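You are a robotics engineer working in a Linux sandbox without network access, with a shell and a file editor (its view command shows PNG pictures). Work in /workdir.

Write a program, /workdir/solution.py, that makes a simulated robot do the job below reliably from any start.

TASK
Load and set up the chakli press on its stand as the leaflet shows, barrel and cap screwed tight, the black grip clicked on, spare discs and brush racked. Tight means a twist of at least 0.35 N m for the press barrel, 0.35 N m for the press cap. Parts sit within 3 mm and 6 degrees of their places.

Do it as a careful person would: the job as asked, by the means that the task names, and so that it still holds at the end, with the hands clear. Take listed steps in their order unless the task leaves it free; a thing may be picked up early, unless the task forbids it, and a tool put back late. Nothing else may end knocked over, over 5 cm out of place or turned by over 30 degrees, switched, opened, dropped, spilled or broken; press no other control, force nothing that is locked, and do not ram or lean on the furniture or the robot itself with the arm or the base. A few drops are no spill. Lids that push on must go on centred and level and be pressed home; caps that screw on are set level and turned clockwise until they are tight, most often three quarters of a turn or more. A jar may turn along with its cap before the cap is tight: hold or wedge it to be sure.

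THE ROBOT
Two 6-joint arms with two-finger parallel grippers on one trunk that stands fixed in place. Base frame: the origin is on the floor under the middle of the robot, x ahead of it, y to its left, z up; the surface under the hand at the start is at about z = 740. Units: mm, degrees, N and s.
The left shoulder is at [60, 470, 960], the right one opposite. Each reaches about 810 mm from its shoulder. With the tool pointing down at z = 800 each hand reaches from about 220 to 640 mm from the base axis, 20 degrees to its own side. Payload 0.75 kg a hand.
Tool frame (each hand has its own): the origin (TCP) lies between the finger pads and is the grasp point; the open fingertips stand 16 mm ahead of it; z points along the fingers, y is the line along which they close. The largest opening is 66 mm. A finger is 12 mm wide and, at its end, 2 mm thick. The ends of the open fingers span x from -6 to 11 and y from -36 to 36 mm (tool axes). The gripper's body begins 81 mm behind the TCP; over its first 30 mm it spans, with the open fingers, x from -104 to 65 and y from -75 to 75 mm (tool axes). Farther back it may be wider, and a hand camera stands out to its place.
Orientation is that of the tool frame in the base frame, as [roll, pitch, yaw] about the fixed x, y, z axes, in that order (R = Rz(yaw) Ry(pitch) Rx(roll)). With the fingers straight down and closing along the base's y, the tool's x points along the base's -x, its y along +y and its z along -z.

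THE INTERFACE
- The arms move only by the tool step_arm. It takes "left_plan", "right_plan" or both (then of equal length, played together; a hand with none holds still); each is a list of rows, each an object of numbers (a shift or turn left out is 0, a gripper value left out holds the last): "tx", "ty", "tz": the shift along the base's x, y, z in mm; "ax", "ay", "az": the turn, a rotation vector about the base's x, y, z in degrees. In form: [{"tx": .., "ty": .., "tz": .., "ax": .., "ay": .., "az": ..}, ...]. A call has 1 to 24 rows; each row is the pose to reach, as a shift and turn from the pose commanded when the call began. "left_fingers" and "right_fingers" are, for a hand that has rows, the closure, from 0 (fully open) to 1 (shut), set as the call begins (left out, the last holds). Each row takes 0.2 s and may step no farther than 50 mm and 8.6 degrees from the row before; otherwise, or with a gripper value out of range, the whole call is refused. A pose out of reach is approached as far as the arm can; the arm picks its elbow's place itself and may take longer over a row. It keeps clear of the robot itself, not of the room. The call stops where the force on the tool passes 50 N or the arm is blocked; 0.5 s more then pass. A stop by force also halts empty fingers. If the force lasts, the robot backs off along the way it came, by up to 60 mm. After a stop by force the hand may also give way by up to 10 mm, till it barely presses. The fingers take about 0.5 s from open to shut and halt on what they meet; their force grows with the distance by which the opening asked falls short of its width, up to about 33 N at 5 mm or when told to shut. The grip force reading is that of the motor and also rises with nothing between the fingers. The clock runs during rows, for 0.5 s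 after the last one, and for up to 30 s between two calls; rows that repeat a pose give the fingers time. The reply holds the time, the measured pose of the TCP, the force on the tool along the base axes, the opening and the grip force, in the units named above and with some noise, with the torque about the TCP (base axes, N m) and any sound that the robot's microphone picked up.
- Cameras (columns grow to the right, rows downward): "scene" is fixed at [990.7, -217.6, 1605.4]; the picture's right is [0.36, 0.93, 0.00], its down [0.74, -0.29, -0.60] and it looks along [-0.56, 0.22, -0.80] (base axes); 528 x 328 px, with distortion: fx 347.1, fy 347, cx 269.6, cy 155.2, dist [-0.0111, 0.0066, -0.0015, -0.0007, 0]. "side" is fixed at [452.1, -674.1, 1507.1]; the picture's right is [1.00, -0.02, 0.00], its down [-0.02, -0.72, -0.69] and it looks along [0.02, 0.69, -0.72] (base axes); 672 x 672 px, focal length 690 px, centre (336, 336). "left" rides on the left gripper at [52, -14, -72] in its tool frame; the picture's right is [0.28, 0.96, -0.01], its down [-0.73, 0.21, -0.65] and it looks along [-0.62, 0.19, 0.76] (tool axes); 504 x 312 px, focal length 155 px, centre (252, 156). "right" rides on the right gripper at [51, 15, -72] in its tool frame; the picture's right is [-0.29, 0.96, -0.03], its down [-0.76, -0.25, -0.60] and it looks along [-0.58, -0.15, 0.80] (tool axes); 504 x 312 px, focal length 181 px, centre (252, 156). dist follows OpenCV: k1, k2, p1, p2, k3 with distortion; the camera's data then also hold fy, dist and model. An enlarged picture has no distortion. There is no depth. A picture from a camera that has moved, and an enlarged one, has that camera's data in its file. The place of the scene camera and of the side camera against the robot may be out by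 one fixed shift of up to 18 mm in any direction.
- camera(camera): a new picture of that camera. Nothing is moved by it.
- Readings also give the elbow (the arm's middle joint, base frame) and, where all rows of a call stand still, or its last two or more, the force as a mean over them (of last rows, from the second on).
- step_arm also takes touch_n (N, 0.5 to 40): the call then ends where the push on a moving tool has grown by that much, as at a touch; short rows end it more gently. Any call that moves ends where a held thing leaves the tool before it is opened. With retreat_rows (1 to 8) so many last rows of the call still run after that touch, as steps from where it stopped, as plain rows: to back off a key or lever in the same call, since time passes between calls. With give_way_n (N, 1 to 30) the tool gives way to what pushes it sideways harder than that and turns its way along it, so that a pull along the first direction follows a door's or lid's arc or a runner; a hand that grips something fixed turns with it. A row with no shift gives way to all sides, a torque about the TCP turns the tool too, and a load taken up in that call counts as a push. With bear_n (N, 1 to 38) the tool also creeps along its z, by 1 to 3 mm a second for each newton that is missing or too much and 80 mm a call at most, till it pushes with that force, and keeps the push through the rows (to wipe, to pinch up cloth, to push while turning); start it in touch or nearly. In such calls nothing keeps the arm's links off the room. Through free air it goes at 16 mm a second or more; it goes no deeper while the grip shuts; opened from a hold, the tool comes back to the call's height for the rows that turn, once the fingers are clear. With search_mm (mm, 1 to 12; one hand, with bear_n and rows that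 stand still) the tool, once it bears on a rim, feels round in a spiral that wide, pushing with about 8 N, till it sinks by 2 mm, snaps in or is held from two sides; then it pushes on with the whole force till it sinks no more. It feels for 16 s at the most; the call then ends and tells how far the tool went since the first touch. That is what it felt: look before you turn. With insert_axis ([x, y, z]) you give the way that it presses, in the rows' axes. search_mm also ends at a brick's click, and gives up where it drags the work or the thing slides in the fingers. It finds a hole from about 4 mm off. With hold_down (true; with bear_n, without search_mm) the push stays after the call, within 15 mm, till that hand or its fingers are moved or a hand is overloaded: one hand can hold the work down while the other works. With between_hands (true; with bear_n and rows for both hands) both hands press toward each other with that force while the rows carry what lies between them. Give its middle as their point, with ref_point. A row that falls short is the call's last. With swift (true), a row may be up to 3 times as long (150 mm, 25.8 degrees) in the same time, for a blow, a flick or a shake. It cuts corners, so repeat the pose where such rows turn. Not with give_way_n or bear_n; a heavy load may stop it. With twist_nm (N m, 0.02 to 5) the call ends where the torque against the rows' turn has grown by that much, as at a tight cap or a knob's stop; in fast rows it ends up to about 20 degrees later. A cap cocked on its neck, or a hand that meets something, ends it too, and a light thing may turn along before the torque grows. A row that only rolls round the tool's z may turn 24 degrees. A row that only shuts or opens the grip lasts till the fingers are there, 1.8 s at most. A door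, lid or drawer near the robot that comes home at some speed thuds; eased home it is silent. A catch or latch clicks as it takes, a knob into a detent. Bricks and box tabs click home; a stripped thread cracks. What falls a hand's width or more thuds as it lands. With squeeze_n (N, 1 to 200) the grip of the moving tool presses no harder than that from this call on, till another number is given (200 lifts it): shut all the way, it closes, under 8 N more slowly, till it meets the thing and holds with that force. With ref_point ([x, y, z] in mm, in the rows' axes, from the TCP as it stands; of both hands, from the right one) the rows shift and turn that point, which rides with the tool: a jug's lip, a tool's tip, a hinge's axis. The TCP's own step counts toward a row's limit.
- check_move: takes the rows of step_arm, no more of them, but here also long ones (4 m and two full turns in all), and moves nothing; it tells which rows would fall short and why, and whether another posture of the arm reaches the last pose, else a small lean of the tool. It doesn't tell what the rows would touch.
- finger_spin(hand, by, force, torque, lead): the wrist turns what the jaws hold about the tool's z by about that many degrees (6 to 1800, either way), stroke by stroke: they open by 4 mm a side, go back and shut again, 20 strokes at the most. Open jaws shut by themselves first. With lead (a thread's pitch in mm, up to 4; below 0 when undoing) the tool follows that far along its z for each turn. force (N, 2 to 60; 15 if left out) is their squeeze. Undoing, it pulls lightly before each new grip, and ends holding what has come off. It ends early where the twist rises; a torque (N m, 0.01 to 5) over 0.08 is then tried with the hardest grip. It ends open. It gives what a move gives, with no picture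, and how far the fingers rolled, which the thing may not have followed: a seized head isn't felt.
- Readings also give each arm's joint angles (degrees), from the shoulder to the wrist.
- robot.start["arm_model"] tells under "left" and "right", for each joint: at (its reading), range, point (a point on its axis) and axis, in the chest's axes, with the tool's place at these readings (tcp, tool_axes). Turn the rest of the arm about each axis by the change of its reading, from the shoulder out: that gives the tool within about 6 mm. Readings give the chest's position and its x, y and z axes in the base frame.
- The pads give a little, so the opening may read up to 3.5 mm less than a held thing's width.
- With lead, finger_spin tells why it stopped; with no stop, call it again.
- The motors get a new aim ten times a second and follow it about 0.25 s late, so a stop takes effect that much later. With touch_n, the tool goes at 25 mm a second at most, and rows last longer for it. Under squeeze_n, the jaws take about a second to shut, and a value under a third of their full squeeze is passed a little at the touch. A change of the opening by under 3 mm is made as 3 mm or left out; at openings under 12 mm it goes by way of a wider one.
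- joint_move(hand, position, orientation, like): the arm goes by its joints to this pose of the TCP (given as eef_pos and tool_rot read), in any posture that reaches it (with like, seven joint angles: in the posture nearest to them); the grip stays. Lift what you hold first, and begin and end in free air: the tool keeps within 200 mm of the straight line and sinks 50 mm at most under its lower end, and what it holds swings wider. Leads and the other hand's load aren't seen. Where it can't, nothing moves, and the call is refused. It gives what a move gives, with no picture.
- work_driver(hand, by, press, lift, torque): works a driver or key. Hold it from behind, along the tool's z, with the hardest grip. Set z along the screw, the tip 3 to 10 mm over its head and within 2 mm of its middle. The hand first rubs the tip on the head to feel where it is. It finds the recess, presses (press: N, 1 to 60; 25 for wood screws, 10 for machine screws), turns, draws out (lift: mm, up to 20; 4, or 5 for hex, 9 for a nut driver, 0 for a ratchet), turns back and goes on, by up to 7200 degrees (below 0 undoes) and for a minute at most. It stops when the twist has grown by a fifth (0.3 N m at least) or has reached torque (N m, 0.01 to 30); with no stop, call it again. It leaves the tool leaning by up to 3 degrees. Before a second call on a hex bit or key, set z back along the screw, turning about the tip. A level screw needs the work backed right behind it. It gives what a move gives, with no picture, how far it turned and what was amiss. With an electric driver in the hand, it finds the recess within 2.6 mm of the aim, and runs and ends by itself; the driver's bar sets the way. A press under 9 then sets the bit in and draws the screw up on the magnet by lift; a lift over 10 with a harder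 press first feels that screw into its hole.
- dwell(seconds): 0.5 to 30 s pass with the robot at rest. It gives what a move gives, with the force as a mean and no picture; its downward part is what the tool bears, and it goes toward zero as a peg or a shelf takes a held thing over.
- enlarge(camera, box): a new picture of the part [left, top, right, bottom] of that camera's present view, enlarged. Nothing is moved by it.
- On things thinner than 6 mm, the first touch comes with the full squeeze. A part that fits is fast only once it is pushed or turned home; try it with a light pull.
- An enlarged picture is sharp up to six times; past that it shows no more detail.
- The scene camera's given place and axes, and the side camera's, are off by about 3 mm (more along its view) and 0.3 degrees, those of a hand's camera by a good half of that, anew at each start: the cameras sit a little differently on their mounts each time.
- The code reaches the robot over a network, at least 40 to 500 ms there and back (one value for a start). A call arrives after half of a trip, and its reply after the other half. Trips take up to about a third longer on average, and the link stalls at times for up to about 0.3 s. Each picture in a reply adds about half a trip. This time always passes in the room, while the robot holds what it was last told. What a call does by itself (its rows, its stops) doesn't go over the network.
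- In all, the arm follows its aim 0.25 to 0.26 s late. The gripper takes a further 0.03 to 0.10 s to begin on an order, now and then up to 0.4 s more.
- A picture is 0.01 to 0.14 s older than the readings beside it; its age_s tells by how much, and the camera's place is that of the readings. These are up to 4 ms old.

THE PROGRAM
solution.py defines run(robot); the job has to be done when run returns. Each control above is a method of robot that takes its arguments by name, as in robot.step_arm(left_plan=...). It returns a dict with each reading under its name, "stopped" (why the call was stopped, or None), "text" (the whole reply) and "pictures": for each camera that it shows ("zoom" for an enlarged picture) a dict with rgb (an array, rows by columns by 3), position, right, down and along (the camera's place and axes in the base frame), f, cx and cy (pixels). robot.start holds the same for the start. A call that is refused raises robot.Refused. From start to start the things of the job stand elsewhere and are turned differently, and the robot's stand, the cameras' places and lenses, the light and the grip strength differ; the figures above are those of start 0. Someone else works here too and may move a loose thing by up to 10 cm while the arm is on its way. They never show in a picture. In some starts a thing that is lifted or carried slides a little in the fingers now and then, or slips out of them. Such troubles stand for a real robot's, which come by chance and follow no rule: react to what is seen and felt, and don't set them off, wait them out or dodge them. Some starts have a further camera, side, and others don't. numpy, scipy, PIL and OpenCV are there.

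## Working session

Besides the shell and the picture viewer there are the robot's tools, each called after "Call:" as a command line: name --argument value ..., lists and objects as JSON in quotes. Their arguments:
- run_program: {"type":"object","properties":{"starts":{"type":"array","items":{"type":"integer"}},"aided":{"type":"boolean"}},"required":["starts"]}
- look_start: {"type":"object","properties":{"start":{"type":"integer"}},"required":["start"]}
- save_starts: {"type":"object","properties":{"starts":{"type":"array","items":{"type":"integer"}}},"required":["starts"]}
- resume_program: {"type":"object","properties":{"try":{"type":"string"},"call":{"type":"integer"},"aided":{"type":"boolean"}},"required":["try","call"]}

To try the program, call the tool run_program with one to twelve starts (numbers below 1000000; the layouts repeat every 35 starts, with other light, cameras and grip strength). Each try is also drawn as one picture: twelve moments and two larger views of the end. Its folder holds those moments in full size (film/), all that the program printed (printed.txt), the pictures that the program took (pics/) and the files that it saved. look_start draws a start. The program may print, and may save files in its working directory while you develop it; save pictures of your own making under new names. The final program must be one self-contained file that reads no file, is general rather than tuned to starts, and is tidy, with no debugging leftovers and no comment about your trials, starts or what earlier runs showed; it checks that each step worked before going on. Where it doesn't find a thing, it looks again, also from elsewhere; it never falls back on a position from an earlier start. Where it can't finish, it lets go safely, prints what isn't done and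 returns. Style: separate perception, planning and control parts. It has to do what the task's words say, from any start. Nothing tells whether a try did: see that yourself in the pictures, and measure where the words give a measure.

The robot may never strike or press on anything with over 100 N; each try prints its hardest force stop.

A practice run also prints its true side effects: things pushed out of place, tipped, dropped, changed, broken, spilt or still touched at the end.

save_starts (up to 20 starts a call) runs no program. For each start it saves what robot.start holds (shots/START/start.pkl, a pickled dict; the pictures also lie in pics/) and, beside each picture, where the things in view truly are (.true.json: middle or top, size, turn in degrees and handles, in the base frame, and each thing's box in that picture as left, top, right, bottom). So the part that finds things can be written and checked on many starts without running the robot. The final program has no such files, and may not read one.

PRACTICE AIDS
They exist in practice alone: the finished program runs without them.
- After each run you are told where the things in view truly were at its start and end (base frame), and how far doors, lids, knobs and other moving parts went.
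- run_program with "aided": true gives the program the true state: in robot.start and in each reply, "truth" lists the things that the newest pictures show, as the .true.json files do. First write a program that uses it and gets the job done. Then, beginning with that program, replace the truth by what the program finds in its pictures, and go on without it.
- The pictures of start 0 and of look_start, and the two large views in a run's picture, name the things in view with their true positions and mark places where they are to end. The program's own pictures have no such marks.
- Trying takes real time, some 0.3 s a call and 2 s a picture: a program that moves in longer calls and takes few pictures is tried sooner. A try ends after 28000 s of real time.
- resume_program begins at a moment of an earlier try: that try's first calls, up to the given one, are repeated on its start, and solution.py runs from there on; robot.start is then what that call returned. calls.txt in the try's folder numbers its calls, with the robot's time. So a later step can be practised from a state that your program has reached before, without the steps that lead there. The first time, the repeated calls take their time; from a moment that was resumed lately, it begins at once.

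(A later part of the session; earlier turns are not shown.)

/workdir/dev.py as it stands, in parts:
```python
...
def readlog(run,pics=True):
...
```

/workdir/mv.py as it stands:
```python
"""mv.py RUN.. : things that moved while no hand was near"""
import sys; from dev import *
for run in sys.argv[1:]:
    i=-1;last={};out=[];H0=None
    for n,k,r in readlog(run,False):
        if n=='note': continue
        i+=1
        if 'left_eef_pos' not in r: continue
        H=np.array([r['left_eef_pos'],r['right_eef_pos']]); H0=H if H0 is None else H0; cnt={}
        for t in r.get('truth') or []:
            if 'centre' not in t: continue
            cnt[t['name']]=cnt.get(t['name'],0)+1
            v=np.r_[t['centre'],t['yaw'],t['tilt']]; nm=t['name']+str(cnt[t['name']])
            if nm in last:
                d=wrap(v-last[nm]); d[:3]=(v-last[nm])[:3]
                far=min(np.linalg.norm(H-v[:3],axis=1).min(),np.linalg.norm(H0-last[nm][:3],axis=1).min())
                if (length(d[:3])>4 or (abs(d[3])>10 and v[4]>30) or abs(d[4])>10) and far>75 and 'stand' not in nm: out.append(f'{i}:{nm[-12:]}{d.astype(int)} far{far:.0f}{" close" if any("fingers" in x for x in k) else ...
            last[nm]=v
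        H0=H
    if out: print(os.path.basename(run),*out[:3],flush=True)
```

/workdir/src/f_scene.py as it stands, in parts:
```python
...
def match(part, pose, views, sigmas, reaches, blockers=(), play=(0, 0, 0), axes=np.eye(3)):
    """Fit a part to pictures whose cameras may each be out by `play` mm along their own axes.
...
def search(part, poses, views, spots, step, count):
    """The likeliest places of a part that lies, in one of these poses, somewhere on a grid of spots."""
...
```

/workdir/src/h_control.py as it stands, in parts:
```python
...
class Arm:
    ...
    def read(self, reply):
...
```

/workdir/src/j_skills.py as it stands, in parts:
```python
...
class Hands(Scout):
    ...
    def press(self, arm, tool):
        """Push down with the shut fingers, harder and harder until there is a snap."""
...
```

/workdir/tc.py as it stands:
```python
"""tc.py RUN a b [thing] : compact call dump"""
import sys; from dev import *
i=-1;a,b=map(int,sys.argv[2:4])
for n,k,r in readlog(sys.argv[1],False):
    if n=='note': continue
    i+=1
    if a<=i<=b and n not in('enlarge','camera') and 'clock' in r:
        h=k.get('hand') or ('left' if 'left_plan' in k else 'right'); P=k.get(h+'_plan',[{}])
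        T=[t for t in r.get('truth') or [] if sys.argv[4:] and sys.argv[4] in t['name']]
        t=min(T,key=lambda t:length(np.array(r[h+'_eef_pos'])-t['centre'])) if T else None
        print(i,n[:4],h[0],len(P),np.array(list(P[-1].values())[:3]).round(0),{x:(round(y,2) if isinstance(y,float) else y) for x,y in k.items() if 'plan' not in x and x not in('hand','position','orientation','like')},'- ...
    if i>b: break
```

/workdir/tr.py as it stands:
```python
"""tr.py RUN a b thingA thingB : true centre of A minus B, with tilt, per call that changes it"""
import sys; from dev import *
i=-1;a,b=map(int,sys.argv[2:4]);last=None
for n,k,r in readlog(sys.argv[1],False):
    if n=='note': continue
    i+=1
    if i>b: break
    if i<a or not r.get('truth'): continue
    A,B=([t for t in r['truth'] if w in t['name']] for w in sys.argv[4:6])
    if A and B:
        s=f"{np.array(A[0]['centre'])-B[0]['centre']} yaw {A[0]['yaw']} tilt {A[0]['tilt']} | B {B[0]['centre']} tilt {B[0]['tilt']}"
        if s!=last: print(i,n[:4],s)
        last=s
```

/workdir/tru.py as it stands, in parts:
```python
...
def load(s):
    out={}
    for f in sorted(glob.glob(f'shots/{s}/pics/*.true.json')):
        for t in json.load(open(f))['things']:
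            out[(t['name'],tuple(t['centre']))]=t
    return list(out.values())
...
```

```bash
cd /workdir && ./lg 031_start39 | sed -n '/STEP dough/,$p' | grep -v "twist\|settle" | cut -c1-140 | head -90
```

```text
467 STEP dough 0.87 left [0. 0. 48.] [0.3 0. -0.9] False [18. 38. 83. -18. 44. 50.]
472 see dough 0.84 397 [-0.2 0.1 0.2] [0.1 0.0 0.0]
474 see dough 0.87 407 [0.4 -0.0 -0.2] [0.1 0.0 0.0]
474 see dough 0.86 805 [0.0 0.1 -0.0] [0.0 0.0 0.0]
477 closed dough gap 29.1 of 34.49 [-0.7 0.1 -1.0 -0.0 -0.2 -0.0]
480 held dough 0.82 322 29.1 [-2.1 0.1 -2.6] [0.2 -0.4 0.2]
480 lookout [25.48 23.1 -25.2]
483 see stand 0.72 [149] [0.0 1.1 -0.2 -0.1]
484 see barrel 0.66 397 [0.9 -1.5 0.] [-0. 0. -0.]
487 rim 0 3 [-0.74 0.3 -2.9] [0.2 0.0 -0.1]
488 rim 0 6 [-1.06 0.0 -3.1] [0.0 0.0 0.0]
496 see stand 0.81 [78] [-0.2 -0.5 0.2 0.0]
499 see dough 0.78 192 [-0.7 0.5 -3.5] [-0.0 0.5 0.0]
499 SITS dough [-0.14 -29.3 1.3] [-0.8 0.4 1.1] 0.59
504 see barrel 0.73 587 [-0.0 1.2 -0.6] [0.4 -1.9 -0.0]
506 see barrel 0.75 577 [-0.0 0.1 0.6] [0.2 -1.1 -0.0]
506 see barrel 0.74 1165 [0.1 0.0 0.0] [0.1 -0.3 -0.0]
509 closed barrel gap 45.0 of 45.5 [-0.2 0.08 -0.0 -0.0 -0.1 -0.0]
511 STOPPED step_arm stopped in row 3 (right hand): the torque grew by the amount asked; the commanded pose is now the measured one
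522 stroke barrel right 290 10.28 -0.83
526 resync False [-1.59 -1.5 -3.1 -0.1 0.5 0.9]
528 see stand 0.81 [280] [-0.1 0.0 -0.8 -0.1]
528 STEP plunger 0.83 left [0. 0. 62.] [0.4 0. -0.9] False [17. 41. 77. 19. 43. -44.]
534 see plunger 0.7 535 [-0.26 -0.2 0.2] [0.0 0.1 0.0]
536 see plunger 0.69 530 [0. -0.0 -0.0] [0.1 0.2 0.]
536 see plunger 0.7 1065 [-0.03 0.0 0.0] [-0.0 -0.0 0.0]
539 closed plunger gap 8.2 of 9.48 [0.0 0.9 -0.7 -0.1 -0.2 0.0]
542 held plunger 0.71 452 8.2 [-0.5 0.2 -0.8] [0.0 0.0 -0.0]
542 lookout [28.11 -13.6 -29.1]
544 see stand 0.75 [121] [0.6 0.1 0.5 0.0]
545 see barrel 0.69 272 [-0.2 -1.5 0.] [-0. 0. -0.]
548 rim 0 3 [-0.65 0.1 -1.1] [-0.3 0.0 -0.2]
549 rim 0 6 [-1.16 -0.2 -1.2] [-0.4 -0.1 -0.1]
551 held plunger 0.7 452 8.2 [0.03 -0.0 -0.0] [0.0 -0.0 -0.0]
552 rim 1 3 [0.38 0.2 -1.6] [0.1 0.0 -0.0]
553 rim 1 6 [-0.2 -0.26 -1.9] [-0.0 -0.1 -0.0]
555 rim 2 3 [-0.51 -1.6 -1.1] [-0.3 -0.1 -0.0]
556 rim 2 6 [-1.29 -2.4 -1.2] [-0.7 -0.2 0.1]
558 held plunger 0.71 452 8.2 [0.0 0.0 -0.0] [-0.2 0.2 0.1]
559 rim 3 3 [-1.08 0.0 -1.1] [-0.3 0.0 0.0]
560 rim 3 6 [-1.51 -0.5 -1.1] [-0.4 -0.1 0.0]
562 rim 4 3 [0.68 -1.0 -1.1] [-0.1 -0.1 -0.1]
563 rim 4 6 [-0.06 -1. -3.2] [-0.4 -0.3 -0.0]
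564 down 2 [1.88 -3.4 14.0 -1.5 -0.9 -0.2]
565 down 5 [1.83 -2.7 7.9 -1.3 -0.6 -0.0]
566 down 8 [1.69 -2.6 4.8 -1.1 -0.5 0.2]
569 held plunger 0.54 450 8.2 [-0.5 0.3 -0.2] [-0.5 1.3 0.2]
569 lookout [28.39 -13.6 -28.8]
571 resync True [0.57 1.5 -11.6 1.1 0.6 0.]
573 see stand 0.66 [145] [-0.1 -0.1 0.0 0.0]
574 see barrel 0.11 275 [0.8 1.8 0.] [-0. 0. -0.]
580 rim 0 3 [0.74 0.6 -3.1] [0.2 0.1 -0.0]
581 down 2 [4.3 -3.43 10.3 -1.4 -0.8 0.1]
582 down 5 [3.82 -3.1 8.8 -1.2 -0.7 0.1]
583 down 8 [2.89 -2.5 4.9 -1.1 -0.5 0.3]
586 held plunger 0.46 450 8.2 [0.8 -0.1 -0.9] [0.1 1.1 -0.0]
586 lookout [27.72 -13.5 -29.5]
588 resync True [-0.82 0.5 -9.4 0.9 0.3 -0.0]
590 see stand 0.57 [151] [-0.8 0.2 -0.8 -0.1]
591 see barrel 0.32 267 [-0.6 2.4 0.] [0. -0. 0.]
597 rim 0 3 [0.93 1.2 -7.6] [0.3 0.3 -0.0]
598 down 2 [1.73 -2.2 7.1 -0.7 -0.2 0.2]
599 down 5 [3.27 -3.0 6.6 -1.2 -0.6 0.2]
600 down 8 [2.69 -2.8 6.0 -1.0 -0.5 0.1]
603 held plunger 0.48 452 8.2 [0.1 0.0 -0.0] [0.1 1.5 -0.0]
603 lookout [27.16 -13.6 -30.0]
605 resync True [-0.97 1. -12.7 1.0 0.5 -0.0]
607 see stand 0.64 [128] [0.7 -0.1 0.2 -0.1]
608 see barrel 0.35 267 [-1.5 2.7 0.] [0. -0. 0.]
614 rim 0 3 [0.66 -0.5 -3.5] [0.3 0.1 -0.0]
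615 down 2 [3.08 -2.5 7.3 -0.8 -0.5 0.2]
616 down 5 [4.29 -3.1 6.6 -1.3 -0.7 0.1]
617 down 8 [3.68 -2.6 5.5 -1.2 -0.6 0.4]
617 MISHAP the plunger did not go in
619 resync True [16.01 -5.5 41.8 -4.1 -2.9 1.2]
621 down 2 [3.54 -16.4 46.0 -4.5 -2.5 0.]
622 down 5 [3.77 -16.4 44.3 -4.7 -2.4 0.1]
623 down 8 [3.92 -16.2 44.0 -4.8 -2.3 0.4]
628 STEP plunger 0.2 right [0. 0. 62.] [0.14 0. -0.9] False [-45. 46. 57. 5. 71. 4.]
633 see plunger 0.21 530 [-6.2 6.7 -1.2] [0.6 1.5 -0.4]
709 found plunger [696.64 -91.2 762.5] [-0.0 1. -0.0] 0.5 2.98
713 see plunger 0.38 905 [-1.8 0.0 -0.8] [3.9 0.4 3.4]
714 END mem 222
```

```bash
cd /workdir && python tr.py 031_start39 478 500 "dough" "press barrel"; python tr.py 031_start39 540 625 "plunger" "press barrel" | head -60; python tc.py 031_start39 561 572 | cut -c1-150; ./ovs 031_start39 542 544 545 551 569 574
```

```text
478 step [200. 385.  63.] yaw -60.0 tilt 0 | B [385.0, -43.0, 818.0] tilt 0
479 step [ 0.  0. 84.] yaw -135.0 tilt 0 | B [385.0, -43.0, 818.0] tilt 0
481 step [ 0.  0. 91.] yaw -135.0 tilt 0 | B [385.0, -43.0, 818.0] tilt 0
482 step [ 1. 39. 99.] yaw -134.0 tilt 0 | B [385.0, -43.0, 818.0] tilt 0
485 step [-1.  1. 80.] yaw -135.0 tilt 0 | B [385.0, -43.0, 818.0] tilt 0
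486 step [-1.  0. 70.] yaw -134.0 tilt 0 | B [385.0, -43.0, 818.0] tilt 0
487 step [ 0. -1. 64.] yaw -134.0 tilt 0 | B [385.0, -43.0, 818.0] tilt 0
489 step [ 0.  0. 37.] yaw -134.0 tilt 0 | B [385.0, -43.0, 818.0] tilt 0
490 step [  0.   0. -14.] yaw -134.0 tilt 0 | B [385.0, -43.0, 818.0] tilt 0
540 step [211. 310.  10.] yaw 28.0 tilt 0 | B [385.0, -43.0, 818.0] tilt 0
541 step [ -2.   0. 101.] yaw 12.0 tilt 0 | B [385.0, -43.0, 818.0] tilt 0
543 step [-32.  26. 116.] yaw 12.0 tilt 0 | B [385.0, -43.0, 818.0] tilt 0
546 step [ -1.   0. 102.] yaw 12.0 tilt 0 | B [385.0, -43.0, 818.0] tilt 0
547 step [ 0. -1. 90.] yaw 12.0 tilt 0 | B [385.0, -43.0, 818.0] tilt 0
548 step [ 0. -1. 83.] yaw 12.0 tilt 0 | B [385.0, -43.0, 818.0] tilt 0
549 step [ 0. -1. 83.] yaw 12.0 tilt 0 | B [385.0, -44.0, 818.0] tilt 0
550 step [-1. -1. 82.] yaw 12.0 tilt 0 | B [385.0, -42.0, 819.0] tilt 0
552 step [ 0.  0. 82.] yaw 12.0 tilt 0 | B [385.0, -43.0, 818.0] tilt 0
553 step [ 0. -1. 82.] yaw 12.0 tilt 0 | B [385.0, -43.0, 818.0] tilt 0
554 step [ 1. -1. 88.] yaw 12.0 tilt 0 | B [385.0, -43.0, 819.0] tilt 1
555 step [ 1. -1. 83.] yaw 12.0 tilt 0 | B [385.0, -43.0, 818.0] tilt 0
556 step [ 1. -1. 82.] yaw 13.0 tilt 1 | B [386.0, -44.0, 819.0] tilt 1
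557 step [ 0. -2. 89.] yaw 13.0 tilt 0 | B [384.0, -43.0, 818.0] tilt 0
559 step [ 0. -2. 83.] yaw 13.0 tilt 0 | B [385.0, -43.0, 818.0] tilt 0
560 step [ 0. -1. 83.] yaw 13.0 tilt 0 | B [385.0, -44.0, 818.0] tilt 0
561 step [ 1.  0. 88.] yaw 13.0 tilt 0 | B [384.0, -43.0, 819.0] tilt 0
562 step [ 1.  0. 83.] yaw 13.0 tilt 0 | B [385.0, -43.0, 818.0] tilt 0
563 step [ 1. -1. 81.] yaw 13.0 tilt 0 | B [385.0, -43.0, 818.0] tilt 0
564 step [ 1. -2. 70.] yaw 13.0 tilt 4 | B [385.0, -44.0, 818.0] tilt 0
565 step [ 1. -2. 64.] yaw 13.0 tilt 4 | B [385.0, -44.0, 818.0] tilt 0
566 step [ 1. -3. 61.] yaw 14.0 tilt 4 | B [385.0, -43.0, 818.0] tilt 0
567 step [ 1. -2. 61.] yaw 14.0 tilt 4 | B [384.0, -42.0, 855.0] tilt 0
568 step [ 1. -2. 60.] yaw 14.0 tilt 5 | B [382.0, -39.0, 852.0] tilt 0
570 step [ 2. -3. 60.] yaw 14.0 tilt 5 | B [380.0, -38.0, 865.0] tilt 1
571 step [ 2. -3. 61.] yaw 14.0 tilt 6 | B [353.0, -8.0, 855.0] tilt 2
572 join [ 2. -4. 60.] yaw 14.0 tilt 6 | B [352.0, -8.0, 856.0] tilt 2
573 enla [ 1. -4. 61.] yaw 14.0 tilt 6 | B [352.0, -8.0, 856.0] tilt 2
575 step [ 3. -4. 60.] yaw 14.0 tilt 6 | B [350.0, -7.0, 861.0] tilt 2
576 step [ 2. -3. 61.] yaw 14.0 tilt 5 | B [381.0, -37.0, 847.0] tilt 1
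577 step [ 1. -2. 61.] yaw 14.0 tilt 4 | B [382.0, -39.0, 835.0] tilt 0
578 step [ 1. -1. 60.] yaw 14.0 tilt 3 | B [383.0, -41.0, 844.0] tilt 1
579 step [ 1.  0. 60.] yaw 14.0 tilt 3 | B [382.0, -41.0, 842.0] tilt 1
580 step [ 1. -1. 61.] yaw 14.0 tilt 3 | B [382.0, -41.0, 838.0] tilt 1
581 step [ 3. -3. 59.] yaw 14.0 tilt 4 | B [385.0, -43.0, 825.0] tilt 5
582 step [ 3. -3. 57.] yaw 14.0 tilt 4 | B [385.0, -43.0, 825.0] tilt 5
583 step [ 3. -3. 53.] yaw 15.0 tilt 4 | B [384.0, -42.0, 825.0] tilt 4
584 step [ 2. -3. 54.] yaw 15.0 tilt 4 | B [383.0, -41.0, 861.0] tilt 4
585 step [ 2. -3. 55.] yaw 14.0 tilt 5 | B [380.0, -39.0, 857.0] tilt 4
587 step [ 3. -4. 55.] yaw 15.0 tilt 5 | B [378.0, -37.0, 865.0] tilt 5
588 step [ 3. -4. 54.] yaw 14.0 tilt 5 | B [350.0, -9.0, 863.0] tilt 5
589 join [ 3. -5. 54.] yaw 14.0 tilt 6 | B [349.0, -7.0, 863.0] tilt 6
590 enla [ 3. -5. 54.] yaw 14.0 tilt 6 | B [350.0, -7.0, 864.0] tilt 6
592 step [ 3. -5. 54.] yaw 14.0 tilt 7 | B [349.0, -5.0, 866.0] tilt 6
593 step [ 3. -5. 54.] yaw 14.0 tilt 6 | B [379.0, -35.0, 850.0] tilt 6
594 step [ 2. -3. 54.] yaw 14.0 tilt 4 | B [381.0, -38.0, 842.0] tilt 4
595 step [ 1. -3. 55.] yaw 14.0 tilt 3 | B [382.0, -40.0, 850.0] tilt 3
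596 step [ 2. -2. 55.] yaw 14.0 tilt 3 | B [381.0, -40.0, 845.0] tilt 3
597 step [ 2. -3. 55.] yaw 14.0 tilt 3 | B [380.0, -39.0, 838.0] tilt 3
598 step [ 3. -3. 54.] yaw 14.0 tilt 4 | B [382.0, -42.0, 825.0] tilt 4
599 step [ 3. -3. 54.] yaw 14.0 tilt 4 | B [383.0, -43.0, 825.0] tilt 6
600 step [ 3. -3. 53.] yaw 14.0 tilt 4 | B [383.0, -43.0, 825.0] tilt 5
601 step [ 2. -3. 54.] yaw 14.0 tilt 5 | B [382.0, -41.0, 860.0] tilt 4
602 step [ 2. -4. 54.] yaw 14.0 tilt 5 | B [380.0, -37.0, 858.0] tilt 5
604 step [ 3. -5. 54.] yaw 14.0 tilt 6 | B [379.0, -36.0, 865.0] tilt 6
605 step [ 4. -5. 54.] yaw 14.0 tilt 6 | B [349.0, -7.0, 860.0] tilt 6
606 join [ 3. -5. 54.] yaw 14.0 tilt 6 | B [349.0, -7.0, 864.0] tilt 6
607 enla [ 3. -5. 54.] yaw 14.0 tilt 6 | B [349.0, -7.0, 865.0] tilt 6
609 step [ 4. -5. 54.] yaw 14.0 tilt 7 | B [347.0, -5.0, 866.0] tilt 7
610 step [ 3. -4. 54.] yaw 14.0 tilt 6 | B [379.0, -36.0, 852.0] tilt 5
561 step l 4 [ 5.  0. 35.] {} -> [387.3, -39.3, 931.1] F [1.2, -1.8, -3.9] gap 8.2 32.5  
562 step l 7 [ -1.   2. -32.] {} -> [388.2, -39.1, 925.4] F [0.4, -1.1, 4.3] gap 8.2 31.9  
563 step l 6 [-2. -2. -3.] {} -> [388.2, -39.9, 923.2] F [2.9, -2.7, 8.1] gap 8.2 31.8  
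564 step l 8 [ -0.  -0. -28.] {} -> [389.2, -43.1, 911.9] F [1.6, -0.5, 15.3] gap 8.2 31.1  
565 step l 6 [-1.  2. -6.] {} -> [389.2, -42.5, 905.8] F [0.8, -0.7, 14.1] gap 8.2 32.1  
566 step l 5 [-1.  2. -6.] {} -> [389.0, -42.3, 902.7] F [3.2, -4.0, 14.8] gap 8.2 31.5  
567 step l 6 [ 5. -8. 95.] {} -> [387.4, -41.0, 940.3] F [0.8, -1.1, -9.6] gap 8.2 31.5  
568 step l 7 [ -3.   4. -33.] {} -> [385.4, -38.8, 936.4] F [0.6, -2.0, -1.9] gap 8.2 31.9  
570 step l 3 [-1. -0. 33.] {} -> [384.6, -38.3, 949.2] F [-0.6, 2.4, -8.7] gap 8.2 32.0  
571 step l 6 [-29.  29. -25.] {} -> [357.5, -9.2, 939.7] F [3.9, -4.7, -1.8] gap 8.2 32.3  
572 join l 1 [] {} -> [356.6, -9.6, 940.6] F [0.8, -1.9, -9.2] gap 8.2 32.2  
```

View /workdir/v/a.jpg

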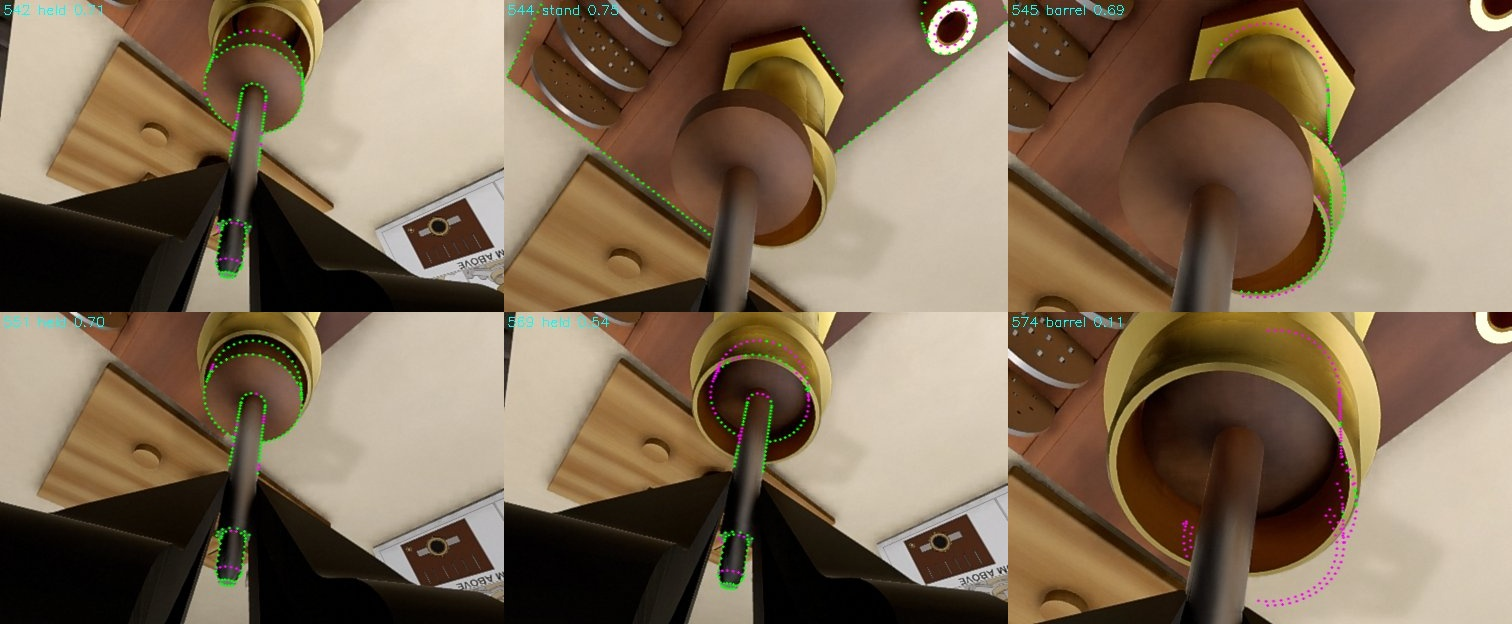

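```bash
cd /workdir
cat > pl.py <<'E'
import sys,re; from dev import *
for d in sorted(glob.glob('runs/02[6-9]_*')+glob.glob('runs/03*')):
    try: L=open(d+'/log.txt').read().split('\n')
    except: continue
    i=[k for k,l in enumerate(L) if 'held plunger' in l]
    if not i: continue
    out=[]
    for l in L[i[0]:]:
        if 'SITS' in l or len(out)>4: break
        m=re.match(r'\s*(\d+)\s+(rim \d+ \d+|down \d+) \[(.*?)\]',l)
        if m: out.append((int(m[1]),m[2],float(m[3].split()[2])))
    F={};j=-1;sc=0
    for n,k,r in readlog(d,False):
        if n=='note':
            if k=='cal': sc=r[1]
            continue
        j+=1
        if any(j==o[0] for o in out):
            h='left' if 'left_plan' in k else 'right'; F[j]=r[h+'_ft_force'][2]
        if j>out[-1][0]: break
    print(d[5:],f'{sc:.3f}',' | '.join(f'{b} {z:.1f} F{F[a]:.0f}' for a,b,z in out))
E
python pl.py
```

```text
Traceback (most recent call last):
  File "/workdir/pl.py", line 20, in <module>
    if j>out[-1][0]: break
         ~~~^^^^
IndexError: list index out of range
```

```bash
cd /workdir && grep -m3 -A6 "held plunger" runs/031_start39/log.txt | head -12; sed -i 's/m=re.match(r.*$/m=re.match(r"\\W*(\\d+)\\W+.*?(rim \\d+ \\d+|down \\d+) \\[(.*?)\\]",l)/; s/    F={};j=-1;sc=0/    if not out: continue\n    F={};j=-1;sc=0/' pl.py; python pl.py
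```

```text
[542 1194s cpu38]   held plunger 0.71 452 8.2 [-0.52  0.22 -0.88] [ 0.09  0.04 -0.04]
[542 1194s cpu38]   lookout [ 28.11 -13.67 -29.12]
[544 1197s cpu38]   see stand 0.75 [121] [0.62 0.19 0.59 0.05]
[545 1197s cpu38]   see barrel 0.69 272 [-0.2  -1.53  0.  ] [-0.  0. -0.]
[547 1203s cpu38]    settle [-0.17 -0.27  1.61 -0.17  0.11 -0.18]
[548 1205s cpu38]    rim 0 3 [-0.65  0.12 -1.16] [-0.33  0.04 -0.23]
[549 1207s cpu38]    rim 0 6 [-1.16 -0.28 -1.25] [-0.41 -0.19 -0.14]
--
[551 1209s cpu38]   held plunger 0.7 452 8.2 [ 0.03 -0.03 -0.02] [ 0.03 -0.02 -0.02]
[552 1212s cpu38]    rim 1 3 [ 0.38  0.2  -1.68] [ 0.11  0.03 -0.03]
[553 1214s cpu38]    rim 1 6 [-0.2  -0.26 -1.94] [-0.05 -0.1  -0.02]
[554 1216s cpu38]    settle [ 0.6  -0.21  0.83  0.03  0.02  0.12]
028_start11 0.974 down 2 11.9 F14 | down 5 6.9 F16 | down 8 2.2 F11
028_start18 1.038 down 2 -1.1 F5
028_start19 1.039 down 2 -1.6 F6
028_start21 0.962 down 2 -0.8 F6
028_start6 1.011 down 2 -0.5 F6
030_start13 0.965 down 2 -1.6 F5
030_start14 0.981 down 2 -3.5 F3
030_start17 0.991 down 2 1.4 F7
030_start20 1.031 down 2 -2.3 F4
030_start22 0.945 down 2 -0.3 F5
030_start5 1.006 down 2 2.7 F7
030_start7 0.958 down 2 -0.9 F5
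030_start8 1.038 down 2 -2.5 F4
031_start24 0.943 rim 0 3 -3.0 F3 | down 2 -1.9 F4
031_start26 1.021 rim 0 3 -3.0 F1 | down 2 0.4 F6
031_start27 0.941 rim 0 3 -2.0 F2 | rim 0 6 -5.1 F3 | down 2 -2.9 F4
031_start28 0.965 rim 0 3 -2.2 F2 | rim 0 6 -5.4 F3 | down 2 -2.1 F5
031_start35 1.009 rim 0 3 -1.5 F3 | rim 0 6 -4.4 F5 | down 2 5.9 F8 | down 5 -1.0 F9
031_start39 0.958 rim 0 3 -1.2 F5 | rim 0 6 -1.2 F8 | rim 1 3 -1.7 F3 | rim 1 6 -1.9 F6 | rim 2 3 -1.1 F6
031_start40 1.005 rim 0 3 -3.0 F4 | down 2 -0.1 F6
031_start50 1.037 rim 0 3 -4.4 F4 | down 2 0.8 F6
031_start58 1.021 rim 0 3 -0.2 F1 | rim 0 6 -3.1 F3 | down 2 4.2 F8 | down 5 -0.7 F9
031_start60 1.017 rim 0 3 -1.1 F1 | rim 0 6 -5.3 F3 | down 2 -2.1 F4
031_start67 1.058 rim 0 3 -2.9 F4 | rim 0 6 -6.2 F5 | down 2 -0.0 F6
```

```bash
cd /workdir && cat > dn.py <<'E'
import sys,re,glob,collections
R=collections.defaultdict(list)
for d in sorted(sum((glob.glob(f'runs/{p}*') for p in sys.argv[1:]),[])):
    try: L=open(d+'/log.txt').read().split('\n')
    except: continue
    cur=None;seq=[]
    for l in L:
        m=re.search(r'STEP (\D+) ',l)
        if m: cur=m[1]
        m=re.search(r'down (\S+) \[(.*?)\]',l)
        if m: seq.append((float(m[1]),float(m[2].split()[2])))
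        elif seq: R[cur].append((d[5:],seq)); seq=[]
for k,v in R.items():
    print(k,len(v),'hard:',[(d.replace('_start','/'),[round(z,1) for p,z in s]) for d,s in v if len(s)>1])
E
python dn.py 028 030 031
```

```text
spare disc 276 hard: [('028/0', [4.3, 4.2, 4.2]), ('028/0', [4.4, 4.4, 4.4]), ('028/0', [4.0, 4.0, 4.0]), ('028/0', [4.3, 4.3, 4.3]), ('028/0', [9.9, 9.7, 8.6]), ('028/20', [2.4, 2.4, 2.3]), ('028/20', [2.5, 2.4, 2.4]), ('028/20', [2.7, 2.6, 2.6]), ('028/20', [2.9, 2.9, 2.8]), ('028/20', [2.5, 2.6, 2.5]), ('028/20', [2.9, 2.9, 2.9]), ('028/20', [2.9, 2.9, 2.9]), ('028/20', [3.1, 3.1, 3.2]), ('028/20', [3.4, 3.5, 3.3]), ('028/20', [3.7, 3.8, 3.7]), ('028/20', [4.4, 4.3, 4.4]), ('028/20', [4.4, 4.3, 4.3]), ('028/20', [4.0, 4.1, 4.0]), ('028/21', [2.2, 2.2, 2.1]), ('028/21', [2.3, 2.2, 2.1]), ('028/21', [2.3, 2.2, 2.3]), ('028/21', [2.2, 2.2, 2.2]), ('028/3', [3.4, 3.6, 3.5]), ('028/3', [3.7, 3.6, 3.6]), ('028/3', [4.0, 4.2, 4.2]), ('028/3', [4.2, 4.2, 4.2]), ('028/3', [5.0, 4.5, 4.3]), ('028/3', [2.5, 2.5, 2.5]), ('028/3', [2.9, 2.9, 2.8]), ('028/3', [3.2, 3.2, 3.1]), ('028/3', [3.6, 3.5, 3.5]), ('028/3', [4.2, 4.2, 4.3]), ('028/3', [2.1, 2.1, 2.0]), ('028/4', [2.3, 2.2, 2.1]), ('028/4', [3.0, 3.0, 2.9]), ('028/4', [3.2, 3.2, 3.1]), ('028/4', [3.5, 3.5, 3.5]), ('028/4', [5.7, 5.4, 5.4]), ('028/4', [5.6, 5.7, 5.7]), ('028/4', [5.8, 5.8, 5.7]), ('028/4', [4.3, 4.3, 4.1]), ('028/4', [4.6, 4.5, 4.5]), ('028/4', [4.7, 4.7, 4.7]), ('028/4', [8.4, 8.4, 8.5]), ('028/4', [8.6, 8.6, 8.3]), ('028/4', [7.8, 7.8, 7.8]), ('028/4', [9.5, 9.4, 9.3]), ('028/4', [9.0, 9.0, 8.9]), ('028/4', [8.4, 8.4, 8.2]), ('028/4', [7.3, 7.4, 7.3]), ('028/4', [6.2, 6.2, 6.2]), ('028/4', [5.9, 6.0, 6.0]), ('028/4', [6.3, 6.3, 6.3]), ('028/4', [6.3, 6.3, 6.3]), ('028/4', [6.1, 6.1, 5.8]),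 ('028/4', [3.0, 3.0, 3.0]), ('028/4', [3.4, 3.4, 3.3]), ('028/4', [3.9, 3.9, 3.9]), ('028/4', [4.3, 4.3, 4.3]), ('028/7', [3.3, 3.3, 3.2]), ('028/7', [3.4, 3.4, 3.3]), ('028/7', [3.1, 3.1, 3.1]), ('028/7', [3.3, 3.2, 3.1]), ('028/7', [9.3, 9.4, 9.3]), ('030/15', [4.8, 4.8, 4.7]), ('030/23', [2.4, 2.4, 2.2]), ('030/23', [2.1, 2.1, 2.1]), ('030/4', [2.4, 2.0, 2.0]), ('030/4', [2.2, 2.2, 2.2]), ('030/5', [3.9, 3.9, 3.7]), ('030/7', [3.1, 3.0, 3.1]), ('031/24', [3.1, 3.1, 3.1]), ('031/24', [3.7, 3.6, 3.7]), ('031/26', [3.1, 2.8, 2.9]), ('031/27', [2.3, 2.2, 1.9]), ('031/28', [4.0, 4.0, 4.0]), ('031/28', [4.6, 4.6, 4.6]), ('031/28', [2.1, 2.0]), ('031/35', [3.3, 3.1, 2.9]), ('031/35', [2.9, 2.8, 2.8]), ('031/38', [2.1, 2.0]), ('031/60', [2.6, 2.7, 2.7]), ('031/60', [2.3, 2.4, 2.4]), ('031/67', [6.1, 5.8, 5.3]), ('031/67', [2.6, 2.6, 2.6])]
ring 34 hard: []
barrel 34 hard: []
plunger 28 hard: [('028/11', [11.9, 6.9, 2.2]), ('031/35', [5.9, -1.0]), ('031/39', [14.0, 7.9, 4.8]), ('031/39', [10.3, 8.8, 4.9]), ('031/39', [7.2, 6.7, 6.0]), ('031/39', [7.3, 6.6, 5.5]), ('031/39', [46.0, 44.4, 44.0]), ('031/58', [4.2, -0.7])]
wing grip 32 hard: [('028/11', [2.1, 1.9]), ('030/14', [2.2, 2.2, 2.2]), ('030/14', [2.6, 2.6, 2.5]), ('030/14', [2.4, 2.3, 2.3]), ('030/14', [2.3, 2.2, 1.9]), ('031/24', [2.2, 1.9]), ('031/26', [3.1, 3.0, 2.9]), ('031/26', [2.8, 2.7, 2.7]), ('031/26', [3.1, 3.0, 3.0])]
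cap 21 hard: []
black grip 26 hard: []
brush 23 hard: []
None 4 hard: []
```

```bash
cd /workdir && ./lg 031_start38 | sed -n '/STEP ring/,$p' | grep -v "twist\|settle" | cut -c1-140 | head -50; python - <<'E'
from dev import *
i=-1;last=None
for n,k,r in readlog('031_start38',False):
    if n=='note': continue
    i+=1
    T=[t for t in r.get('truth') or [] if 'barrel' in t['name']]
    if T:
        s=(T[0]['centre'],T[0]['yaw'],T[0]['tilt'])
        if s!=last: print(i,n,r.get('clock'),s, r.get('left_eef_pos'),r.get('right_eef_pos'))
        last=s
E
```

```text
284 STEP ring 0.69 left [0. 0. 14.] [0. 0.1 -0.9] False [28. 54. 58. 7. 63. 125.]
289 see ring 0.87 727 [1.0 -0.2 0.7] [0.4 -0.0 0.1]
291 see ring 0.88 715 [-0.2 0.5 -1.2] [0.5 0.0 0.0]
291 see ring 0.88 1445 [0.0 -0.2 0.5] [-0.0 -0.0 -0.0]
294 closed ring gap 57.8 of 58.43 [-0.8 0.7 0.1 -0. -0.3 0.0]
297 held ring 0.86 662 57.8 [-0.0 0.0 -0.1] [0.2 -0.4 -0.0]
297 lookout [-31.86 20.8 -19.3]
300 see stand 0.75 [116] [0.3 -0.6 0.1 -0.0]
305 rim 0 3 [-1.19 -0.5 0.4] [-0.0 -0.0 0.1]
309 held ring 0.81 667 57.8 [-0.0 -0.0 -0.0] [0.1 -0.5 -0.]
310 rim 1 3 [-0.08 -0.9 0.7] [0.0 -0.1 0.1]
312 rim 2 3 [-2.02 -0.8 0.7] [-0.0 -0.2 0.1]
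316 held ring 0.83 677 57.8 [-0.1 0.0 0.1] [-0.2 -0.8 -0.0]
317 rim 3 3 [1.2 0.37 0.7] [0.1 0.1 -0.2]
321 rim 4 3 [0.29 -1.5 0.9] [0.2 -0.0 0.1]
325 held ring 0.84 677 57.8 [-0.0 -0.0 -0.0] [0.0 -0.3 -0.0]
326 rim 5 3 [0.37 0.2 -4.9] [0.2 0.1 0.0]
327 down 2 [-0.34 0.1 0.5 0.1 0.0 0.1]
333 see stand 0.8 [141] [-0.44 -0.3 0.0 -0.0]
336 see ring 0.83 1317 [0.3 0.5 -0.0] [-0.1 -0.3 0.1]
336 SITS ring [0.32 -30.5 -6.4] [-0.0 0.6 0.5] 0.36
336 STEP star disc 2.33 right [0. 0. 1.2] [-0.2 0. -0.9] False [-37. 36. 97. -8. 62. -21.]
341 see star disc 0.93 276 [0.0 -0.1 -0.1] [1.1 0.6 0.2]
343 see star disc 0.93 264 [-0.0 0.1 -0.1] [0.6 0.5 -0.0]
343 see star disc 0.95 540 [0.0 -0.0 0.0] [0.3 0.1 0.0]
347 closed star disc gap 43.2 of 45.34 [0.0 -0.3 0.3 0.1 0.1 -0.0]
350 held star disc 0.84 226 43.2 [-0.0 -0.0 0.7] [-0.2 0.2 0.0]
350 lookout [0. 0. 0.]
351 see stand 0.75 [176] [-0.4 0.7 -0.3 -0.0]
352 see ring 0.86 167 [0.1 -0.2 0.] [0. 0. -0.0]
368 see stand 0.8 [161] [0.04 0.0 0.0 -0.0]
371 see star disc 0.94 302 [0.0 0.2 0.2] [0.1 -0.2 -0.0]
371 SITS star disc [0.4 -29.97 -0.9] [-0.5 -0.2 -0.1] 0.04
371 STEP barrel 3.35 left [0. 0. 81.] [-0.4 0. -0.9] False [-12. 46. 105. 89. 63. -138.]
375 see barrel 0.14 680 [-3.9 -6.1 4.9] [-1.2 -0.7 -1.1]
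452 END mem 207
0 start 0.0 ([548.0, 356.0, 773.0], 30.0, 90) [351.2, 10.0, 995.9] [407.0, -405.7, 1007.9]
294 step_arm 581.0 ([627.0, 399.0, 764.0], -165.0, 87) [552.2, 185.3, 772.0] [342.3, -564.8, 1001.5]
295 step_arm 582.7 ([832.0, 460.0, 763.0], -176.0, 86) [550.6, 187.1, 800.0] [342.3, -564.8, 1001.5]
296 step_arm 586.1 ([916.0, 455.0, 763.0], -8.0, 86) [413.2, 53.8, 799.7] [342.3, -564.8, 1001.5]
```

```bash
cd /workdir && cat tru.py | head -20; python - <<'E'
import glob,json,numpy as np
for s in range(35):
    f=glob.glob(f'shots/{s}/pics/*scene.true.json')+glob.glob(f'shots/{s}/*scene.true.json')
    if not f: continue
    T=json.load(open(f[0])); T=T if isinstance(T,list) else T.get('things',T)
    g=lambda w:[t for t in T if w in t['name']][0]
    print(s,g('stand')['size'][:2],g('wing')['size'],g('wing')['tilt'],g('press ring')['size'] if any('press ring' in t['name'] for t in T) else '',round(g('wing')['size'][1]/g('stand')['size'][0]*200,1),round(g('wing')['size'][0]/g('stand')['size'][0]*200,1))
E
python mv.py 031_start39 030_start4 031_start38 028_start3 031_start35 030_start0 031_start40 030_start5 031_start50 030_start15 031_start58 030_start23 2>&1 | cut -c1-200
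```

```text
import json,glob,sys,pickle,os
import numpy as np
def load(s):
    out={}
    for f in sorted(glob.glob(f'shots/{s}/pics/*.true.json')):
        for t in json.load(open(f))['things']:
            out[(t['name'],tuple(t['centre']))]=t
    return list(out.values())
if __name__=='__main__':
    S=sorted(int(x) for x in os.listdir('shots'))
    names=sorted({t['name'] for s in S for t in load(s)})
    print(names)
    for n in sys.argv[1:]:
        print(n)
        for s in S:
            for t in load(s):
                if t['name']==n: print(s,*[int(v) for v in t['centre']],'|',*[int(v) for v in t['size']],'|',t['yaw'],t['tilt'],t['foot_top_z'])
0 [202.0, 151.0] [125.0, 61.0, 6.0] 0 [59.0, 68.0, 18.0] 60.4 123.8
1 [208.0, 156.0] [129.0, 62.0, 6.0] 0 [60.0, 70.0, 19.0] 59.6 124.0
2 [197.0, 148.0] [122.0, 59.0, 6.0] 0 [57.0, 66.0, 18.0] 59.9 123.9
3 [201.0, 151.0] [125.0, 60.0, 6.0] 0 [58.0, 67.0, 18.0] 59.7 124.4
4 [192.0, 144.0] [119.0, 58.0, 6.0] 0 [56.0, 64.0, 17.0] 60.4 124.0
5 [201.0, 151.0] [125.0, 60.0, 6.0] 0 [58.0, 67.0, 18.0] 59.7 124.4
6 [202.0, 152.0] [125.0, 61.0, 6.0] 0 [59.0, 68.0, 18.0] 60.4 123.8
7 [192.0, 144.0] [119.0, 57.0, 6.0] 0 [56.0, 64.0, 17.0] 59.4 124.0
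8 [208.0, 156.0] [129.0, 62.0, 6.0] 0 [60.0, 70.0, 19.0] 59.6 124.0
9 [203.0, 152.0] [126.0, 61.0, 6.0] 0 [59.0, 68.0, 18.0] 60.1 124.1
10 [193.0, 144.0] [119.0, 58.0, 6.0] 0 [56.0, 64.0, 17.0] 60.1 123.3
11 [195.0, 146.0] [121.0, 58.0, 6.0] 0 [56.0, 65.0, 18.0] 59.5 124.1
12 [193.0, 144.0] [119.0, 58.0, 6.0] 0 [56.0, 64.0, 17.0] 60.1 123.3
13 [193.0, 145.0] [120.0, 58.0, 6.0] 0 [56.0, 65.0, 17.0] 60.1 124.4
14 [196.0, 147.0] [122.0, 59.0, 6.0] 0 [57.0, 66.0, 18.0] 60.2 124.5
15 [208.0, 156.0] [129.0, 62.0, 6.0] 0 [60.0, 70.0, 19.0] 59.6 124.0
17 [198.0, 149.0] [123.0, 60.0, 6.0] 0 [58.0, 66.0, 18.0] 60.6 124.2
18 [208.0, 156.0] [129.0, 62.0, 6.0] 0 [60.0, 70.0, 19.0] 59.6 124.0
19 [208.0, 156.0] [129.0, 62.0, 6.0] 0 [60.0, 70.0, 19.0] 59.6 124.0
20 [206.0, 155.0] [128.0, 62.0, 6.0] 0 [60.0, 69.0, 19.0] 60.2 124.3
21 [192.0, 144.0] [119.0, 58.0, 6.0] 0 [56.0, 64.0, 17.0] 60.4 124.0
22 [189.0, 142.0] [117.0, 57.0, 6.0] 0 [55.0, 63.0, 17.0] 60.3 123.8
23 [205.0, 153.0] [127.0, 61.0, 6.0] 0 [59.0, 68.0, 18.0] 59.5 123.9
24 [189.0, 141.0] [117.0, 57.0, 6.0] 0 [55.0, 63.0, 17.0] 60.3 123.8
25 [204.0, 153.0] [126.0, 61.0, 6.0] 0 [59.0, 68.0, 18.0] 59.8 123.5
26 [204.0, 153.0] [127.0, 61.0, 6.0] 0 [59.0, 68.0, 18.0] 59.8 124.5
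27 [188.0, 141.0] [117.0, 56.0, 6.0] 0 [55.0, 63.0, 17.0] 59.6 124.5
28 [193.0, 145.0] [120.0, 58.0, 6.0] 0 [56.0, 65.0, 17.0] 60.1 124.4
29 [189.0, 142.0] [117.0, 57.0, 6.0] 0 [55.0, 63.0, 17.0] 60.3 123.8
30 [186.0, 139.0] [115.0, 56.0, 6.0] 0 [54.0, 62.0, 17.0] 60.2 123.7
31 [208.0, 156.0] [129.0, 62.0, 6.0] 0 [60.0, 70.0, 19.0] 59.6 124.0
32 [212.0, 159.0] [131.0, 64.0, 6.0] 4 [61.0, 71.0, 19.0] 60.4 123.6
33 [202.0, 151.0] [125.0, 60.0, 6.0] 0 [58.0, 68.0, 18.0] 59.4 123.8
34 [207.0, 155.0] [128.0, 62.0, 6.0] 0 [60.0, 69.0, 19.0] 59.9 123.7
031_start39 291:ress barrel1[  3   0   0 -51   0] far178 567: press ring1[-1  0 37  1  0] far126 567:s star disc1[-1  1 37  0  0] far128
030_start4 386:ess plunger1[10  4  0  3  0] far132
031_start38 294:ress barrel1[ 79  43  -9 165  -3] far171 close 295:ress barrel1[205  61  -1 -11  -1] far227 296:ress barrel1[ 84  -5   0 168   0] far394
028_start3 385:ress barrel1[ 79  50  -9 173  -3] far172 close 386:ress barrel1[285  52  -1 149  -1] far234
031_start35 658:press cap1[-8 -3  0  0  0] far129 close
031_start40 339:ress barrel1[ 0 -3  0 57  0] far170 close
030_start5 330:ress barrel1[ 0 -2  0 50  0] far171 close 331:ress barrel1[ 0 -1  0 12  0] far171 626:dough roll1[-1  1 -5  0  3] far115
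031_start50 339: press ring1[-45  62   0  -1   0] far91 485: press disc1[ 2  4 -1 -2  0] far137
030_start15 314:ress barrel1[  5   0   0 -65   0] far159 388: press disc1[-1 47 -1 -6  0] far91 388: press disc2[-1 45 -1 -6  0] far75
```

```bash
cd /workdir && for s in 50 35 58; do echo == $s; ./lg 031_start$s | sed -n '/STEP dough/,/SITS dough/p' | cut -c1-120 | tail -n +5; n=$(./lg 031_start$s | grep "closed dough" | head -1 | cut -d' ' -f1); python tr.py 031_start$s $((n+2)) 1200 dough "press barrel" | awk '{k=$0; sub(/^[0-9]+ [a-z]+ /,"",k); sub(/\|.*/,"",k); sub(/yaw [^ ]*/,"",k); if(k!=l) printf "%s %s; ", $1,k; l=k}' | tr -s ' ' | cut -c1-1100; echo; done
```

```text
== 50
558 settle [1.34 0.2 0.7 -0.0 -0.1 0.1]
560 closed dough gap 32.9 of 37.34 [-0.4 0.3 -0.9 0.0 -0.3 -0.0]
564 held dough 0.71 197 32.9 [-0.5 -0.1 -1.7] [1.3 -0.0 0.3]
564 lookout [-20.16 24.2 -28.8]
567 see stand 0.77 [163] [0.4 0.0 1.3 0.3]
568 see barrel 0.73 335 [0.0 0.1 0.] [-0. -0. 0.]
571 settle [0.82 -0.8 -0.2 -0.1 -0.1 -0.2]
572 rim 0 3 [-0.58 0.7 -4.5] [0.1 -0.0 -0.0]
573 settle [-0.65 -0.0 0.0 0.1 -0.2 -0.1]
583 see stand 0.74 [175] [-0.2 0.0 -1.3 -0.2]
586 see dough 0.91 337 [-1.4 -2.4 -1.9] [-0.2 0.2 0.0]
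586 SITS dough [-1.44 -32.4 1.4] [-1.9 -2.4 0.4] 0.12
562 [ 34. 175. 21.] tilt 22 ; 563 [-2. 0. 88.] tilt 0 ; 565 [-2. 0. 99.] tilt 0 ; 566 [-44. 1. 95.] tilt 1 ; 567 [-44. 0. 95.] tilt 1 ; 569 [-44. 2. 103.] tilt 1 ; 570 [ 2. 1. 87.] tilt 0 ; 571 [ 1. -1. 77.] tilt 1 ; 572 [ 0. 1. 69.] tilt 1 ; 573 [ 0. 0. 39.] tilt 1 ; 574 [ -2. -2. -16.] tilt 0 ; 604 [ -2. -3. -16.] tilt 0 ; 605 [ -2. -2. -16.] tilt 0 ; 717 [ -2. -3. -16.] tilt 0 ; 719 [ -2. -2. -16.] tilt 0 ; 739 [ -2. -2. -15.] tilt 0 ; 740 [ -2. -2. -16.] tilt 0 ; 

== 35
563 settle [1.5 -1.1 2.84 0.0 -0.0 -0.0]
565 closed dough gap 31.7 of 36.31 [-0.5 -0. -0.9 -0.0 -0.2 -0.2]
569 held dough 0.84 197 31.5 [-0.5 0.1 -2.9] [0.8 0.3 -0.4]
569 lookout [-25.54 -12.1 -32.0]
572 see stand 0.77 [160] [1. 0.0 -0.2 0.0]
573 see barrel 0.72 292 [-0.0 -0.4 0.] [-0. -0. -0.]
575 settle [-0.41 0.4 -1.7 0.3 -0.0 0.1]
576 rim 0 3 [0.3 0.13 -3.6] [0.3 0.1 0.1]
577 settle [0.23 0.2 -0.0 0.1 0.1 0.1]
586 see stand 0.75 [93] [-0.9 -0.5 -0.7 0.0]
589 see dough 0.8 197 [-1.71 1.2 -2.2] [-0.3 0.0 0.]
589 SITS dough [-1.3 -28.86 1.8] [-1.5 1.5 1.0] 0.28
567 [ 34. 163. 36.] tilt 25 ; 568 [-2. 2. 89.] tilt 0 ; 570 [-2. 1. 97.] tilt 0 ; 571 [ -3. 41. 100.] tilt 1 ; 574 [-4. 3. 81.] tilt 1 ; 575 [-1. 1. 68.] tilt 2 ; 576 [ 0. 1. 62.] tilt 2 ; 577 [ 0. 1. 33.] tilt 2 ; 578 [ -2. 1. -15.] tilt 0 ; 637 [ -2. 1. -16.] tilt 0 ; 716 [ -2. 1. -15.] tilt 0 ; 719 [ -2. 2. -15.] tilt 0 ; 720 [ -2. 1. -15.] tilt 0 ; 817 [ -2. 1. -16.] tilt 0 ; 853 [ -2. 1. -15.] tilt 0 ; 

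== 58
583 settle [0.88 -0.2 1.6 -0.1 -0.0 0.0]
585 closed dough gap 31.4 of 36.75 [-0.4 -0.3 -1.2 0.0 -0.0 -0.2]
588 held dough 0.79 325 31.5 [-1.2 0.2 -1.0] [-0.7 0.3 -1.5]
588 lookout [0. 0. 0.]
589 see stand 0.72 [73] [0.2 1.8 1.1 -0.3]
590 see barrel 0.73 480 [0.9 -1.0 0.] [-0. 0. -0.]
591 settle [-0.36 -0.8 1.8 -0.0 -0.0 0.1]
592 rim 0 3 [-1.15 -0.1 -3.6] [0.0 0.0 0.0]
593 settle [1.43 -0.4 -0.3 -0.1 -0.1 0.2]
595 settle [0.36 -0.6 2.1 -0.2 -0.1 -0.1]
597 settle [-0.2 -0.65 -0.2 -0.3 -0.0 -0.0]
606 see stand 0.7 [203] [-0. -1.86 -1.1 0.2]
609 see dough 0.88 367 [-0.5 1.0 -1.4] [-0.1 -0.1 0.0]
609 SITS dough [0.02 -29.5 0.7] [-0.7 0.2 0.0] 0.45
587 [ 1. -1. 88.] tilt 0 ; 591 [ 0. -1. 78.] tilt 0 ; 592 [ 1. 1. 68.] tilt 0 ; 593 [ 2. -1. 37.] tilt 0 ; 594 [ 1. -1. 44.] tilt 0 ; 595 [ 0. -1. 40.] tilt 0 ; 596 [ 1. -1. 46.] tilt 0 ; 597 [ 0. -1. 37.] tilt 0 ; 598 [ 0. -1. -15.] tilt 0 ; 627 [ 0. 0. -15.] tilt 1 ; 633 [ 0. -1. -15.] tilt 0 ; 659 [ 0. -1. -16.] tilt 0 ; 670 [ 0. 0. -16.] tilt 0 ; 672 [ -1. 0. -16.] tilt 0 ; 711 [ -1. 0. -15.] tilt 0 ; 760 [ -1. 1. -15.] tilt 0 ; 761 [ -1. 0. -15.] tilt 0 ; 763 [ -1. 1. -15.] tilt 0 ; 886 [ -2. 1. -15.] tilt 1 ; 888 [ -1. 1. -15.] tilt 0 ; 906 [ -1. 0. -15.] tilt 0 ; 908 [ -1. 1. -15.] tilt 0 ; 909 [ -1. 0. -15.] tilt 0 ; 910 [ -1. 1. -15.] tilt 0 ; 942 [ -1. 0. -15.] tilt 0 ; 943 [ -1. 1. -15.] tilt 0 ; 952 [ -1. 0. -15.] tilt 0 ; 984 [ -1. 0. -16.] tilt 0 ; 986 [ -1. 0. -15.] tilt 0 ; 987 [ -1. 1. -16.] tilt 0 ; 1016 [ -1. 1. -17.] tilt 0 ; 1019 [ -1. 1. -18.] tilt 0 ; 1022 [ -1. 0. -16.] tilt 0 ; 1023 [ -1. 1. -15.] tilt 0 ; 
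```

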